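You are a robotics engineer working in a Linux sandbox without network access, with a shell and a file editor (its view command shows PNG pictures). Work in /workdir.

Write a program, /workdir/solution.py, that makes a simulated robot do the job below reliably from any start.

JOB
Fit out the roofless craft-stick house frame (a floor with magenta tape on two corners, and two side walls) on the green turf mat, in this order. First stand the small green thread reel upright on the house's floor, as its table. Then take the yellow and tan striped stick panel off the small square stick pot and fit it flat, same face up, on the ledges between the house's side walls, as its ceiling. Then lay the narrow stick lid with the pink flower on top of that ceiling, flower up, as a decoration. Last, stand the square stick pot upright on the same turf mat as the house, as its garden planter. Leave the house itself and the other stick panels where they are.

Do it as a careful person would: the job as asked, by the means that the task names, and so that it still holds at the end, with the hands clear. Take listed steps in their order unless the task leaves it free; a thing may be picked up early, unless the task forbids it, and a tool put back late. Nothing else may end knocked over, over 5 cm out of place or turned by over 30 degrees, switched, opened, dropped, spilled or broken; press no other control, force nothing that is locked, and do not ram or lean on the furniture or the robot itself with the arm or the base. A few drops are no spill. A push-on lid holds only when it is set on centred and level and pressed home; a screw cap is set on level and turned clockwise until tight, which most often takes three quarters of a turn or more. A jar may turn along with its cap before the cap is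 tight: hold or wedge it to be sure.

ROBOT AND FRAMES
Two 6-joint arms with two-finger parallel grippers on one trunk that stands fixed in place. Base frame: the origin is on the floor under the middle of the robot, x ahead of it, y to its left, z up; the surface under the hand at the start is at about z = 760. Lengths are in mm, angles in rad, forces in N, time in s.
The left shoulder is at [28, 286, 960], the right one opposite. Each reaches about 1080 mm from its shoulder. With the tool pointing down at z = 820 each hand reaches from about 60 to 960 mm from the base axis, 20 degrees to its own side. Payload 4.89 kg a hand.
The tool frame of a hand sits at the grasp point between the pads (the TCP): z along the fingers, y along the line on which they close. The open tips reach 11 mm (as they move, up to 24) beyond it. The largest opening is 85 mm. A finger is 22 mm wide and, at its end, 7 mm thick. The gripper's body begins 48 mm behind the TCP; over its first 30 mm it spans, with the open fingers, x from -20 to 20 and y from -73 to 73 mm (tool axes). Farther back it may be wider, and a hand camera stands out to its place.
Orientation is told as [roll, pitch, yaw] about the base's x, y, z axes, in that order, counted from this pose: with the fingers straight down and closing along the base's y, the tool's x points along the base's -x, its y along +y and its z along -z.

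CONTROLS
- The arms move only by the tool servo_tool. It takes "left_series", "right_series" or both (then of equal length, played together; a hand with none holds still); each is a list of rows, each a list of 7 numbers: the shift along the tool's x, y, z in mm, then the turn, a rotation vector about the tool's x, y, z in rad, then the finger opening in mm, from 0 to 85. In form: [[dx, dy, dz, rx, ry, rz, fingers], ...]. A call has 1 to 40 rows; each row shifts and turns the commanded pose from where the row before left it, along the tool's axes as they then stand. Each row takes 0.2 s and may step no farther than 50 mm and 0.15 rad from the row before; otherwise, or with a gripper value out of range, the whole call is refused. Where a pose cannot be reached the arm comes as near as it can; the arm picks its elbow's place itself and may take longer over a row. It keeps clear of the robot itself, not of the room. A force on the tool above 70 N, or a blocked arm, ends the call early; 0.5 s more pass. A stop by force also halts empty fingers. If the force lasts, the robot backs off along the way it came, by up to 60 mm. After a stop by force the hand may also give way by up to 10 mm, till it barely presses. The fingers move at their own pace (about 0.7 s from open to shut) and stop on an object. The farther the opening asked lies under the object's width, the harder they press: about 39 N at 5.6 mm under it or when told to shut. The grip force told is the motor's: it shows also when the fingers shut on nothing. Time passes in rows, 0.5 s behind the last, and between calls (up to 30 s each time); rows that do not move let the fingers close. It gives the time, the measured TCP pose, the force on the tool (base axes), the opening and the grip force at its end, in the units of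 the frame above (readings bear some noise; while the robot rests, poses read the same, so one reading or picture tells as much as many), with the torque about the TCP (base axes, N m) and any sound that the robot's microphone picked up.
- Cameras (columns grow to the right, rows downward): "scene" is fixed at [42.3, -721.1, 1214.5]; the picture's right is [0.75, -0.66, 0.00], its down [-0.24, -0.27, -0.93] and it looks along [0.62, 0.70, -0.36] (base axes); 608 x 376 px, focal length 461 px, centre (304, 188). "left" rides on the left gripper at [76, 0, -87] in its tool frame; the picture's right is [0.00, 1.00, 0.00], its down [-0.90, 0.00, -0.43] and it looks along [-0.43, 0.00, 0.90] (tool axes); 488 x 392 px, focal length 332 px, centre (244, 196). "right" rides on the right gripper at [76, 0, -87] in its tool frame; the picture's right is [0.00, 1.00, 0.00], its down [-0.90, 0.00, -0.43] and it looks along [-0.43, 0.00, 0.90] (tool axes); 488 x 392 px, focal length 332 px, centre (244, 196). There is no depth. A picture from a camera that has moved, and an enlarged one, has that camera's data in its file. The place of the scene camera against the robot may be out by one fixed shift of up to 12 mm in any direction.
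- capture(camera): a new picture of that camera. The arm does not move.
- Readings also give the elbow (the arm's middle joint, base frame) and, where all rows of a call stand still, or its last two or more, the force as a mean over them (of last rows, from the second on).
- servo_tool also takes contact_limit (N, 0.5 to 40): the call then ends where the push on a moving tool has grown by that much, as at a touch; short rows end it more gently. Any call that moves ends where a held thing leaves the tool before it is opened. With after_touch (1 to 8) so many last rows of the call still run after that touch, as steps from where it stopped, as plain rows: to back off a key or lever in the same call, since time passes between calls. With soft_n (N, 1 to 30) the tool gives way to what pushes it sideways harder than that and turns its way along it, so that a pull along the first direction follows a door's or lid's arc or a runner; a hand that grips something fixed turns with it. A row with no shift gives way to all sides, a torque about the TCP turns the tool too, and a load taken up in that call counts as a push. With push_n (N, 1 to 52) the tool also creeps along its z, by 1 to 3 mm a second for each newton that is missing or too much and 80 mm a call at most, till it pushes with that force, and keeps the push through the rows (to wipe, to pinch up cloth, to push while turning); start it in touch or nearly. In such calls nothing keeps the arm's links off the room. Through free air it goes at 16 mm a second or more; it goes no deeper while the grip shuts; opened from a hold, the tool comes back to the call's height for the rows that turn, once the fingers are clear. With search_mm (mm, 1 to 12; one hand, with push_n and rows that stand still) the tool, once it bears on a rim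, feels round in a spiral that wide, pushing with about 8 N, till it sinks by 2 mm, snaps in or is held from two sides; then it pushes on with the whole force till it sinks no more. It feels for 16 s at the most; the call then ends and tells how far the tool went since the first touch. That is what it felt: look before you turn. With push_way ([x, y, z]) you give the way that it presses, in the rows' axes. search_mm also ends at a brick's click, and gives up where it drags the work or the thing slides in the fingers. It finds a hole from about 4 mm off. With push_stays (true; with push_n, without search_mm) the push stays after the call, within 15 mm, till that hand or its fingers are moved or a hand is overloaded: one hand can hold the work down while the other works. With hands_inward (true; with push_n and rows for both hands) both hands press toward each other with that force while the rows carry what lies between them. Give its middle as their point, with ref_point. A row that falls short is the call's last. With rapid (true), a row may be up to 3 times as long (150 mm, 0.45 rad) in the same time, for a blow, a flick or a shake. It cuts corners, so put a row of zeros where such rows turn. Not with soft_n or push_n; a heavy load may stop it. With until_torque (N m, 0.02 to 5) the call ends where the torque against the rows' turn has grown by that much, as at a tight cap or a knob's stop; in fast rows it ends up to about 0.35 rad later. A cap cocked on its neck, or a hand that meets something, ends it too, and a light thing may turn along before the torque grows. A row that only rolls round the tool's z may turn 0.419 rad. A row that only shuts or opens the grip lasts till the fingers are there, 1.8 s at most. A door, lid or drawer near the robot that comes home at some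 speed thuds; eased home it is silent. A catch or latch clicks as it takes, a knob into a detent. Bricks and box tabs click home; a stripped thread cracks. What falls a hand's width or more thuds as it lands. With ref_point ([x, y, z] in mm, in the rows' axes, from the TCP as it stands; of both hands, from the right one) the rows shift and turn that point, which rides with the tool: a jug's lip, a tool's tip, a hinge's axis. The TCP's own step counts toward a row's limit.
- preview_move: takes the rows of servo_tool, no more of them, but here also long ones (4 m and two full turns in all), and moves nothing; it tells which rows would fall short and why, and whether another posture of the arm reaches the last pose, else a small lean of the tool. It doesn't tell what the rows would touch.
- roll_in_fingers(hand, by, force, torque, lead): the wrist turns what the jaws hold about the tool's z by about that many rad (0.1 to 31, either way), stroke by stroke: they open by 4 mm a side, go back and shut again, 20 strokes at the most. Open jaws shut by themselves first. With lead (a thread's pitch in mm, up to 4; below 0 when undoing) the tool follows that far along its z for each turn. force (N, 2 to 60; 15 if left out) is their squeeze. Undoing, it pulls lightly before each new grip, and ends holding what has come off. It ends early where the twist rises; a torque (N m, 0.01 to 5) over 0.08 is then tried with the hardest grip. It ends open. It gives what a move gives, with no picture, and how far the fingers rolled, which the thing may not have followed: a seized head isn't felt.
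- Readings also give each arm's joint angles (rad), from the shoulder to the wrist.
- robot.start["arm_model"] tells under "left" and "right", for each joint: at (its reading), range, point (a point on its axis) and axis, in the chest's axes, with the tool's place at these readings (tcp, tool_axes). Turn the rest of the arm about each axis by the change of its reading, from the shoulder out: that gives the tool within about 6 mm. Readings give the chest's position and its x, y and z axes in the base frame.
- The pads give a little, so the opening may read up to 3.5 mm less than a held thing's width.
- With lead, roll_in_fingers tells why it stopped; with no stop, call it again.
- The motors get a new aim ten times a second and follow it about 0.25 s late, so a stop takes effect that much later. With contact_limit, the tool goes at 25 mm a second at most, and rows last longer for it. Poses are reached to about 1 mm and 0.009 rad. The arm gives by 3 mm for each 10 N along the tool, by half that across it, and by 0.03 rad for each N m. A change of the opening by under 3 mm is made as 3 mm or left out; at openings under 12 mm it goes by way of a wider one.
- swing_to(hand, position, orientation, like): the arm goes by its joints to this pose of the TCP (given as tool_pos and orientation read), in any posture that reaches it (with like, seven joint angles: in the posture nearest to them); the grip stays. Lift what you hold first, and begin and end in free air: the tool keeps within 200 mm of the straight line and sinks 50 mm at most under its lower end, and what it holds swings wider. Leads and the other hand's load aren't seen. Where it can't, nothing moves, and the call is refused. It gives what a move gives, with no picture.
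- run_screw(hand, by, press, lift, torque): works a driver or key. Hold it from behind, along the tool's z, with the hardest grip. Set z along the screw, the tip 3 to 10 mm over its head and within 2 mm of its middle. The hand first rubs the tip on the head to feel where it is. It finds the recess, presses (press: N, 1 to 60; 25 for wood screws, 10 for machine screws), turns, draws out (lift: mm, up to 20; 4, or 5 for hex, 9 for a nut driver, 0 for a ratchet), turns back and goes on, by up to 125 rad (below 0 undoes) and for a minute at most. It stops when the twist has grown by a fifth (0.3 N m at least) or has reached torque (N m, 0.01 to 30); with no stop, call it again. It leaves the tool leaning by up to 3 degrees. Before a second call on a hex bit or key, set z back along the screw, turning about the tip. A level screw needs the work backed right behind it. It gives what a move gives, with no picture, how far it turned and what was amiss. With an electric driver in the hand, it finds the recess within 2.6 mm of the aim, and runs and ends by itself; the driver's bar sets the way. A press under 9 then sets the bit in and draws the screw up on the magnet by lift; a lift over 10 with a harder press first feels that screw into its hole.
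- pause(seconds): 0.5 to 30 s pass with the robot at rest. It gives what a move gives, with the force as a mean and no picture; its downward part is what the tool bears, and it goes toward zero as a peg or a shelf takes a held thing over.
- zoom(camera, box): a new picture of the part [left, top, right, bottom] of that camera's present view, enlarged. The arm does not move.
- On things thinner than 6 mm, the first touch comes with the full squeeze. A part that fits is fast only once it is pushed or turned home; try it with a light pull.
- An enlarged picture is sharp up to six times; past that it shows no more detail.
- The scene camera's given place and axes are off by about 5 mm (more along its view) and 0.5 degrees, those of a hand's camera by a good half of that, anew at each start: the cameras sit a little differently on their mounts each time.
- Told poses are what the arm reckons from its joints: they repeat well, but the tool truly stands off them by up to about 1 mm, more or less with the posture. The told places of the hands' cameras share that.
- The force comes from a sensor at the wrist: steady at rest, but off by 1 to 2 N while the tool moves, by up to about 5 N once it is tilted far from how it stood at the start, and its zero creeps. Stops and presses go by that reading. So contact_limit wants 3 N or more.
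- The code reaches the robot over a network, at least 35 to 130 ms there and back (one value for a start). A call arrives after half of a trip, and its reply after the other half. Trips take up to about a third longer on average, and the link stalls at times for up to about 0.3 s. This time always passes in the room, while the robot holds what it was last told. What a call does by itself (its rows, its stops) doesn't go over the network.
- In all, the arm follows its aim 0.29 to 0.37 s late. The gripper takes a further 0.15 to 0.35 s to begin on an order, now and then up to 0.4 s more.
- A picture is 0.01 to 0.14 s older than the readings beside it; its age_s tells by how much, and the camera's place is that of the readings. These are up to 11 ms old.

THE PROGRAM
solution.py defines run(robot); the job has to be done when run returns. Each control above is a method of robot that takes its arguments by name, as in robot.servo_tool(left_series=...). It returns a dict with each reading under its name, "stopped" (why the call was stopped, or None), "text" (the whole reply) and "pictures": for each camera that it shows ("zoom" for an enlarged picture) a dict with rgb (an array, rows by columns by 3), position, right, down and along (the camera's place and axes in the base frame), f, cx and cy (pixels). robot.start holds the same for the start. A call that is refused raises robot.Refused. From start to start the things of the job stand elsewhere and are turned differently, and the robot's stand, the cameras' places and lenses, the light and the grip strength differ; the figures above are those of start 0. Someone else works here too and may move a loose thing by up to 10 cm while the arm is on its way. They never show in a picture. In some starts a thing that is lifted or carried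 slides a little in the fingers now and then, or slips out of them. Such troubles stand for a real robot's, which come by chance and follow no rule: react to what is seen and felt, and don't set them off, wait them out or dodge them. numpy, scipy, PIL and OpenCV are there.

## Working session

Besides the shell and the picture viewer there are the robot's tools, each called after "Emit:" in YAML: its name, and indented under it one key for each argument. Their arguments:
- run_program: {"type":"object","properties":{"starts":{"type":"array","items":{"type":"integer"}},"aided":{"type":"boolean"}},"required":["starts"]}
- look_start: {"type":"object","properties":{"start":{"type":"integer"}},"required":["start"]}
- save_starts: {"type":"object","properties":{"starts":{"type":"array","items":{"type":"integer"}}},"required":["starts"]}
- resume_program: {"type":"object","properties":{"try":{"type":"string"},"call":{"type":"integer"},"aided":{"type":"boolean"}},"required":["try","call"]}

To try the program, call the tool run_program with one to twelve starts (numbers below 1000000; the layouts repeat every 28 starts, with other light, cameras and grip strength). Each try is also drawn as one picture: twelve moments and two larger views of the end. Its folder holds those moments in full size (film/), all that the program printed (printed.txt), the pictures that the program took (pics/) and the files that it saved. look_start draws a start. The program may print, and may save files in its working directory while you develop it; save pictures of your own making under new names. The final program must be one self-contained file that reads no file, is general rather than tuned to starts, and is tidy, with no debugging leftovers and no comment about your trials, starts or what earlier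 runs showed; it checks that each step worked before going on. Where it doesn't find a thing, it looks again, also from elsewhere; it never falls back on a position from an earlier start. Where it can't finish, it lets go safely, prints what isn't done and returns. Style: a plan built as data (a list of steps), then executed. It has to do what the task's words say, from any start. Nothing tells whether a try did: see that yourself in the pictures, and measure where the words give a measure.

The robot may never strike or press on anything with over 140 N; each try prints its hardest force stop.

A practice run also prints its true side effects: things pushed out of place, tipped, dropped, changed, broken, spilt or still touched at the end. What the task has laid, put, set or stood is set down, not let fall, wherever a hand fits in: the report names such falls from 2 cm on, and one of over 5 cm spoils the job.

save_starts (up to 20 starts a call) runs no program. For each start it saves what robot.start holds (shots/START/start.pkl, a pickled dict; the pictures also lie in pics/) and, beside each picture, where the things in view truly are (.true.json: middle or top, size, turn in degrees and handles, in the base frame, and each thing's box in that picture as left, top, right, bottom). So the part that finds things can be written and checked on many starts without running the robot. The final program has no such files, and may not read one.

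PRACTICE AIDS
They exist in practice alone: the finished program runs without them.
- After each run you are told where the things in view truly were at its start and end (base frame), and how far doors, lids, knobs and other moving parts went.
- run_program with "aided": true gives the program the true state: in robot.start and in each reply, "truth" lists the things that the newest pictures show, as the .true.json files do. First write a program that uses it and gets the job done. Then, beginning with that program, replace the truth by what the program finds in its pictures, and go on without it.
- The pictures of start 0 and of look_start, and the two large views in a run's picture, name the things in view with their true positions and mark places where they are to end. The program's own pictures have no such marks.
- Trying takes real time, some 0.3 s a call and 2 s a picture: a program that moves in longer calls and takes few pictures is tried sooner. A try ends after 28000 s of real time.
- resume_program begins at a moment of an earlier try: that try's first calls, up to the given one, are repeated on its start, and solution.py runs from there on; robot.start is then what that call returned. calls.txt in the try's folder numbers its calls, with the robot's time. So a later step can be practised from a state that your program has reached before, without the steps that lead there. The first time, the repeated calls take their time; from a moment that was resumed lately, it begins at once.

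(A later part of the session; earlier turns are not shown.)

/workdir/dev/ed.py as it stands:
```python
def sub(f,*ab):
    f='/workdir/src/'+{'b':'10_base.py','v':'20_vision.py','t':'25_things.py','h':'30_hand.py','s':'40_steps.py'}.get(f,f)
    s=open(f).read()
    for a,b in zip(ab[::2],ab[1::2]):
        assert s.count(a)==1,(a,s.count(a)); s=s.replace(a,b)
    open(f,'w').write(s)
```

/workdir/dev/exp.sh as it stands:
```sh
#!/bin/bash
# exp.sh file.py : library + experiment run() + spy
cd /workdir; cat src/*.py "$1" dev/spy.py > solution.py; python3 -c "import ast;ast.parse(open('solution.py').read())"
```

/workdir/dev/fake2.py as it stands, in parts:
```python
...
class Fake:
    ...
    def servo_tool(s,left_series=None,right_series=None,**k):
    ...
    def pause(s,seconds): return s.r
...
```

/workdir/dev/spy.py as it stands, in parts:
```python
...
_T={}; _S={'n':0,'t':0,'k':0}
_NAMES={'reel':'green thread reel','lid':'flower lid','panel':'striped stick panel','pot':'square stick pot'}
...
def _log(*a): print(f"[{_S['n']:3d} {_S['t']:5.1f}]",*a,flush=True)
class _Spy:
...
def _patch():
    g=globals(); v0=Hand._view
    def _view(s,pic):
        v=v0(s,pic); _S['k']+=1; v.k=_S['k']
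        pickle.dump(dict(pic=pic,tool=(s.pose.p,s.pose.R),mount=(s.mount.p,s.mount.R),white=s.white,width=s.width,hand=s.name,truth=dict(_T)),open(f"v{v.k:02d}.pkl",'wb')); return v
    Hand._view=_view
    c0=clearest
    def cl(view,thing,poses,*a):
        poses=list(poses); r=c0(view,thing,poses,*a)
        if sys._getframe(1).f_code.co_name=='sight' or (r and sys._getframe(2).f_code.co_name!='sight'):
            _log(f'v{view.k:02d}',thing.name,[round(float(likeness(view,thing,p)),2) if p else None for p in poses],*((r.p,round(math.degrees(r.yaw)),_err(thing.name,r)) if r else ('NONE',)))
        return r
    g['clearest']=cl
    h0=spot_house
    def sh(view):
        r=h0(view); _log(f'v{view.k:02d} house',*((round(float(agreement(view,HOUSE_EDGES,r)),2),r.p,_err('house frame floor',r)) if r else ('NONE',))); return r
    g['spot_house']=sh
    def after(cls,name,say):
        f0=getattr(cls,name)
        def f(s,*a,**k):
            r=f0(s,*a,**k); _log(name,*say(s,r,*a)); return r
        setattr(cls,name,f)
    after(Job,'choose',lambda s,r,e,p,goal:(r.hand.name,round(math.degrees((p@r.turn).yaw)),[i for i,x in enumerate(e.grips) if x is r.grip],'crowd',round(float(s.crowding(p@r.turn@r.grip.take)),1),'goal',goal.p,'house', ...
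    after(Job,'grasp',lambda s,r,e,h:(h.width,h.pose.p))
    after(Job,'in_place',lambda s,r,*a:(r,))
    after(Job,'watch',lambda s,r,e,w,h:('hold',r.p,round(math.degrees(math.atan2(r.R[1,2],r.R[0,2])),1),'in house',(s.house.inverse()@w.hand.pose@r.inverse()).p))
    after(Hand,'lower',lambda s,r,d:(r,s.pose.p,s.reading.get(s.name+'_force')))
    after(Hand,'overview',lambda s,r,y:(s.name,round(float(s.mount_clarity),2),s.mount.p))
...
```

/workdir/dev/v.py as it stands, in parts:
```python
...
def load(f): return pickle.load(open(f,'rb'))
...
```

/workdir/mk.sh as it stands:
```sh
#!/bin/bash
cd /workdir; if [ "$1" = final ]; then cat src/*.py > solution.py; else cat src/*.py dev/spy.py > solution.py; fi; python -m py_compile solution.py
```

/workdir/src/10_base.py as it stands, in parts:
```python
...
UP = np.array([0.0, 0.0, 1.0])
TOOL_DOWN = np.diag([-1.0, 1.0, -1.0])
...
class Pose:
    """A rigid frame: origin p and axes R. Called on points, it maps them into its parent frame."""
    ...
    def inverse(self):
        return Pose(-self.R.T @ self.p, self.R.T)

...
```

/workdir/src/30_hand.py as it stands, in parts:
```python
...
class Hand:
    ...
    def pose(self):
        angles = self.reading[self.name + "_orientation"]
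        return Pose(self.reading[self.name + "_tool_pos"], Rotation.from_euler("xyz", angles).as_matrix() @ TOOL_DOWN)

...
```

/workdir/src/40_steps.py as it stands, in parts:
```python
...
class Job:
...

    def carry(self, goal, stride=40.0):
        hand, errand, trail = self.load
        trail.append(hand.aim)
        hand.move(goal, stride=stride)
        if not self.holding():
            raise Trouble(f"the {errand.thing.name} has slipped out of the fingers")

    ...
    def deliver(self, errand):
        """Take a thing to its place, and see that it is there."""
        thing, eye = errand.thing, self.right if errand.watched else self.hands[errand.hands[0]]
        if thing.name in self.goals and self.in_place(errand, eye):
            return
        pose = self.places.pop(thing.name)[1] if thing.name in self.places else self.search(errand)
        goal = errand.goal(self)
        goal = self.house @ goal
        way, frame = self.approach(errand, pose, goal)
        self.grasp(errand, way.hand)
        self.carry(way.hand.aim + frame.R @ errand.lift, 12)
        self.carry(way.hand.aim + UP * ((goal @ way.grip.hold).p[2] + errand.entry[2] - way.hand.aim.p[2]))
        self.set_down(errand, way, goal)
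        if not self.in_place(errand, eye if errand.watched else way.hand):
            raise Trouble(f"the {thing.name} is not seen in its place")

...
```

```bash
cd /workdir && cut -c1-190 runs/018_start6/log.txt
```

```text
[  0   0.0] [545.6 182.8 799.4] w 65.9 g 33.7 [-0.9, 0.1, -0.5] [551.0, 179.0, 783.0] -90.0 0 [ 1.1 -4.4 17.1] None
[  1 164.5] [545.7 182.9 804.9] w 65.9 g 33.7 [-0.9, 1.3, 0.1] [551.0, 179.0, 789.0] -90.0 0 [ 1.  -4.5 16.6] None
[  2 165.5] [545.6 182.7 810.9] w 65.9 g 33.0 [-0.8, 0.4, -0.9] [551.0, 179.0, 795.0] -90.0 0 [ 0.9 -4.3 16.6] None
[  3 166.5] [545.6 182.5 817.2] w 65.9 g 33.5 [-1.2, 0.3, -0.4] [551.0, 179.0, 801.0] -90.0 0 [ 1.  -4.1 16.9] None
[  4 167.5] [545.6 182.8 822.6] w 65.9 g 33.9 [-1.1, 0.9, -0.3] [551.0, 179.0, 806.0] -90.0 0 [ 1.2 -4.4 17.3] None
[  5 168.5] [545.8 182.7 828.8] w 65.9 g 33.8 [-0.4, 0.6, -1.1] [551.0, 179.0, 812.0] -90.0 0 [ 1.4 -4.3 17.4] None
[  6 169.5] [545.7 182.8 834.3] w 65.9 g 33.4 [-1.2, 0.9, -1.0] [551.0, 179.0, 818.0] -90.0 0 [ 1.1 -4.4 17. ] None
[  7 170.4] [545.7 182.7 840.6] w 65.9 g 33.2 [-1.3, 0.1, -0.9] [551.0, 179.0, 824.0] -90.0 0 [ 1.2 -4.3 17.2] None
[  8 171.4] [546.6 183.  846.4] w 65.9 g 33.0 [-1.7, -0.1, -0.5] [552.0, 180.0, 830.0] -90.0 0 [ 1.  -3.6 17.1] None
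[  9 172.4] [546.3 182.8 852.8] w 65.1 g 0.1 [-0.7, 0.1, -0.3] [559.0, 183.0, 795.0] -90.0 30 [ 8.2 -1.2 58.6] None
[ 10 172.9] STOP servo_tool stopped in row 1 (left hand): the held thing left the tool; the commanded pose is now the measured one [546.3, 182.9, 853.1] [-1.1, -0.3, 0.1] 54.8 []
[ 10 172.9] [546.3 182.9 853.1] w 54.8 g 0.0 [-1.1, -0.3, 0.1] [540.0, 184.0, 783.0] -93.0 0 [30.   2.  63.6] stopped in row 1 (left hand): the held thing left the tool; the commanded pose i
[ 11 174.6] [546.2 182.6 859.4] w 0.0 g 24.8 [-1.6, 0.4, 0.0] [540.0, 184.0, 783.0] -93.0 0 [32.1  2.3 69.6] None
[ 12 175.5] [546.3 182.7 865.1] w 0.0 g 25.4 [-0.7, 1.0, -1.0] [540.0, 184.0, 783.0] -93.0 0 [34.2  2.2 74.9] None
[ 13 176.5] [545.9 182.7 871.1] w 0.0 g 25.0 [-0.6, 0.6, -0.5] [540.0, 184.0, 783.0] -93.0 0 [35.9  2.2 80.7] None
[ 14 177.5] [546.1 182.5 877.3] w 0.0 g 25.2 [-0.9, 0.5, 0.1] [540.0, 184.0, 783.0] -93.0 0 [38.2  2.4 86.4] None
[ 15 178.5] [546.2 182.9 882.8] w 0.0 g 24.9 [-1.4, 0.5, -0.7] [540.0, 184.0, 783.0] -93.0 0 [40.2  2.2 91.5] None
[ 16 179.5] [546.  182.6 888.5] w 0.0 g 25.3 [-0.8, 0.4, -0.4] [540.0, 184.0, 783.0] -93.0 0 [42.   2.3 96.9] None
[ 17 180.5] [546.1 182.7 894.6] w 0.0 g 24.8 [-1.4, 1.4, 0.0] [540.0, 184.0, 783.0] -93.0 0 [ 44.2   2.2 102.6] None
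[ 18 181.4] [546.1 182.6 900.8] w 0.0 g 24.6 [-1.0, 0.5, -0.5] [540.0, 184.0, 783.0] -93.0 0 [ 46.4   2.3 108.4] None
[ 19 182.4] [545.9 182.5 906.7] w 0.0 g 25.0 [-1.3, 1.0, 0.4] [540.0, 184.0, 783.0] -93.0 0 [ 48.2   2.4 114.1] None
[ 20 183.4] [547.1 182.9 913.1] w 0.0 g 24.9 [-0.3, 0.9, -0.3] [540.0, 184.0, 783.0] -93.0 0 [ 51.6   2.4 119.6] None
[ 21 184.4] [546.9 182.9 918.9] w 0.0 g 24.6 [-1.6, 0.0, -0.3] [540.0, 184.0, 783.0] -93.0 0 [ 53.4   2.2 125.1] None
[ 22 185.4] [547.1 183.2 925.1] w 0.0 g 25.3 [-0.8, 0.9, -0.1] [540.0, 184.0, 783.0] -93.0 0 [ 55.8   1.9 130.9] None
```

```bash
cd /workdir && cat > dev/x2.py <<'E'

def run(robot):
    r=robot.start
    def rep(r):
        P=Pose(r['right_tool_pos'],Rotation.from_euler("xyz", r['right_orientation']).as_matrix() @ TOOL_DOWN)
        o=_T['flower lid']; _log(P.p,'w',r['right_width'],'g',r['right_grasp_force'],o['centre'],o['yaw'],o['tilt'],P.inverse()(o['centre']),r.get('stopped'))
        return P
    P=rep(r)
    for k in range(20):
        s=P.R.T@UP*10
        r=robot.servo_tool(right_series=[[*map(float,s),0,0,0,35]]); rep(r)
        if r['stopped']: break
    rep(robot.pause(seconds=1))
E
dev/exp.sh dev/x2.py
```

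```text
(no output)
```

Emit:
resume_program:
  try: "016_start12"
  call: 100
  aided: true

```text
start 12: the program ran to its end; ended at 170 s after 7 calls; force stops 0; side effects: none; picture: runs/019_start12/film.png
truly, at the start (base frame, mm): green thread reel middle [662.0, -185.0, 770.0], turned -58.0 degrees; house frame floor top [945.0, -12.0, 857.0], turned -86.0 degrees; striped stick panel middle [652.0, 130.0, 807.0], turned -90.0 degrees; house frame ledges top [945.0, -12.0, 928.0], turned -86.0 degrees; flower lid middle [582.0, -328.0, 773.0], turned 48.0 degrees; top of the striped panel top [652.0, 130.0, 809.0], turned -90.0 degrees; square stick pot middle [651.0, 130.0, 783.0], turned -90.0 degrees; green turf mat middle [928.0, -37.0, 833.0], turned -90.0 degrees; roof panel middle [1022.0, -241.0, 895.0], turned -109.0 degrees; pen stand with a star middle [809.0, 292.0, 802.0], turned -114.0 degrees; braided stick pot middle [904.0, 343.0, 887.0], turned -90.0 degrees; olive lattice basket middle [940.0, 295.0, 857.0], turned -122.0 degrees; pink-lined stick pot middle [965.0, 323.0, 883.0], turned -90.0 degrees; skewer panel middle [947.0, 107.0, 840.0], turned -83.0 degrees; maroon bottle cap middle [650.0, -130.0, 766.0], turned -90.0 degrees; wood chip middle [810.0, -70.0, 838.0], turned -115.0 degrees
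truly, at the end (base frame, mm): striped stick panel middle [944.0, -12.0, 930.0], turned -85.0 degrees; flower lid middle [575.0, -362.0, 773.0], turned 73.0 degrees; square stick pot middle [651.0, 130.0, 783.0], turned -90.0 degrees; green turf mat middle [928.0, -37.0, 833.0], turned -90.0 degrees; roof panel middle [1022.0, -241.0, 895.0], turned -109.0 degrees; white tape liner middle [835.0, -343.0, 832.0], its own corners [[841.0, -319.0, 831.0], [799.0, -392.0, 829.0], [818.0, -377.0, 831.0], [877.0, -305.0, 837.0]], 100% lying open; maroon bottle cap middle [650.0, -130.0, 766.0], turned -90.0 degrees; round jute trivet middle [812.0, -542.0, 763.0], turned -90.0 degrees; white tape liner middle [871.0, -309.0, 835.0], its own corners [[841.0, -272.0, 834.0], [891.0, -351.0, 830.0], [901.0, -346.0, 833.0], [864.0, -285.0, 839.0]], 100% lying open; white tape liner middle [888.0, -344.0, 831.0], its own corners [[884.0, -336.0, 831.0], [866.0, -362.0, 831.0], [915.0, -342.0, 832.0], [916.0, -332.0, 830.0]], 100% lying open; clear bead box middle [906.0, -381.0, 842.0], turned -140.0 degrees; bead box lid middle [906.0, -381.0, 857.0], turned to -0.0 degrees (shut 0.0, open 150.0); craft stick middle [895.0, -291.0, 831.0], turned -40.0 degrees; white tape liner middle [925.0, -341.0, 831.0], its own corners [[900.0, -328.0, 830.0], [902.0, -334.0, 832.0], [942.0, -365.0, 831.0], [932.0, -334.0, 830.0]], 100% lying open; magenta ribbon middle [925.0, -255.0, 840.0], its own corners [[914.0, -250.0, 843.0], [910.0, -305.0, 834.0], [921.0, -303.0, 835.0], [955.0, -215.0, 838.0]], 100% lying open; sealed carton middle [948.0, -509.0, 789.0], turned -92.0 degrees
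truly, parts that move: bead box lid turns from 0 (shut) to 150 (open) degrees: -0 at the start, -0 to -0 on the way, -0 at the end
```

```bash
cd /workdir && cut -c1-160 runs/019_start12/log.txt
```

```text
[  0   0.0] [ 565.7 -394.7  784.7] w 40.9 g 15.7 [580.0, -364.0, 773.0] 77.0 0 [27.7  3.3 22.5] None
[  1 163.1] [ 565.2 -394.4  793.3] w 40.9 g 16.2 [579.0, -364.0, 782.0] 77.0 0 [27.4  2.9 22. ] None
[  2 164.0] [ 565.3 -394.3  803.3] w 40.9 g 16.5 [579.0, -364.0, 792.0] 77.0 0 [27.3  2.9 22. ] None
[  3 164.9] [ 565.3 -394.3  812.8] w 40.9 g 15.8 [579.0, -364.0, 801.0] 77.0 0 [27.1  2.9 22.4] None
[  4 165.9] [ 565.2 -394.4  822.6] w 40.9 g 15.7 [579.0, -364.0, 811.0] 77.0 0 [27.3  3.  22.3] None
[  5 166.8] [ 564.9 -394.3  833.3] w 40.9 g 16.0 [579.0, -364.0, 822.0] 77.0 0 [27.4  3.3 22. ] None
[  6 167.9] STOP servo_tool stopped in row 1 (right hand): the held thing left the tool; the commanded pose is now the measured one [565.2, -394.3, 843.5] [-0.4
[  6 167.9] [ 565.2 -394.3  843.5] w 34.3 g 0.0 [575.0, -362.0, 773.0] 73.0 0 [ 8.1 -1.4 77.7] stopped in row 1 (right hand): the held thing left the tool; the 
[  7 169.5] [ 565.2 -394.1  843.4] w 34.3 g 0.0 [575.0, -362.0, 773.0] 73.0 0 [ 8.  -1.4 77.6] None
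```

```bash
cd /workdir && python3 - <<'E'
exec(open('/workdir/dev/ed.py').read())
sub('s','def carry(self, goal, stride=40.0):','def carry(self, goal, stride=20.0):',
 'self.carry(way.hand.aim + frame.R @ errand.lift, 12)','self.carry(way.hand.aim + frame.R @ errand.lift, 8)',
 '(goal @ way.grip.hold).p[2] + errand.entry[2] - way.hand.aim.p[2]))','(goal @ way.grip.hold).p[2] + errand.entry[2] - way.hand.aim.p[2]), 8)')
s=open('dev/spy.py').read()
s=s.replace("""    after(Job,'in_place'""","""    def inhand(s):
        h,n=s.load.hand,s.load.errand.thing.name; o=_T.get(_NAMES.get(n.split()[0],n))
        return (n,h.pose.p,'w',h.width,'g',h.reading.get(h.name+'_grasp_force'))+(('in tool',h.pose.inverse()(o['centre']),'tilt',o['tilt']) if o else ())
    after(Job,'carry',lambda s,r,*a:inhand(s))
    after(Hand,'wait',lambda s,r,*a:[(n,_T[v]['centre'],_T[v]['yaw'],_T[v]['tilt']) for n,v in _NAMES.items() if v in _T])
    after(Job,'in_place'""")
open('dev/spy.py','w').write(s)
E
./mk.sh
```

```text
(no output)
```

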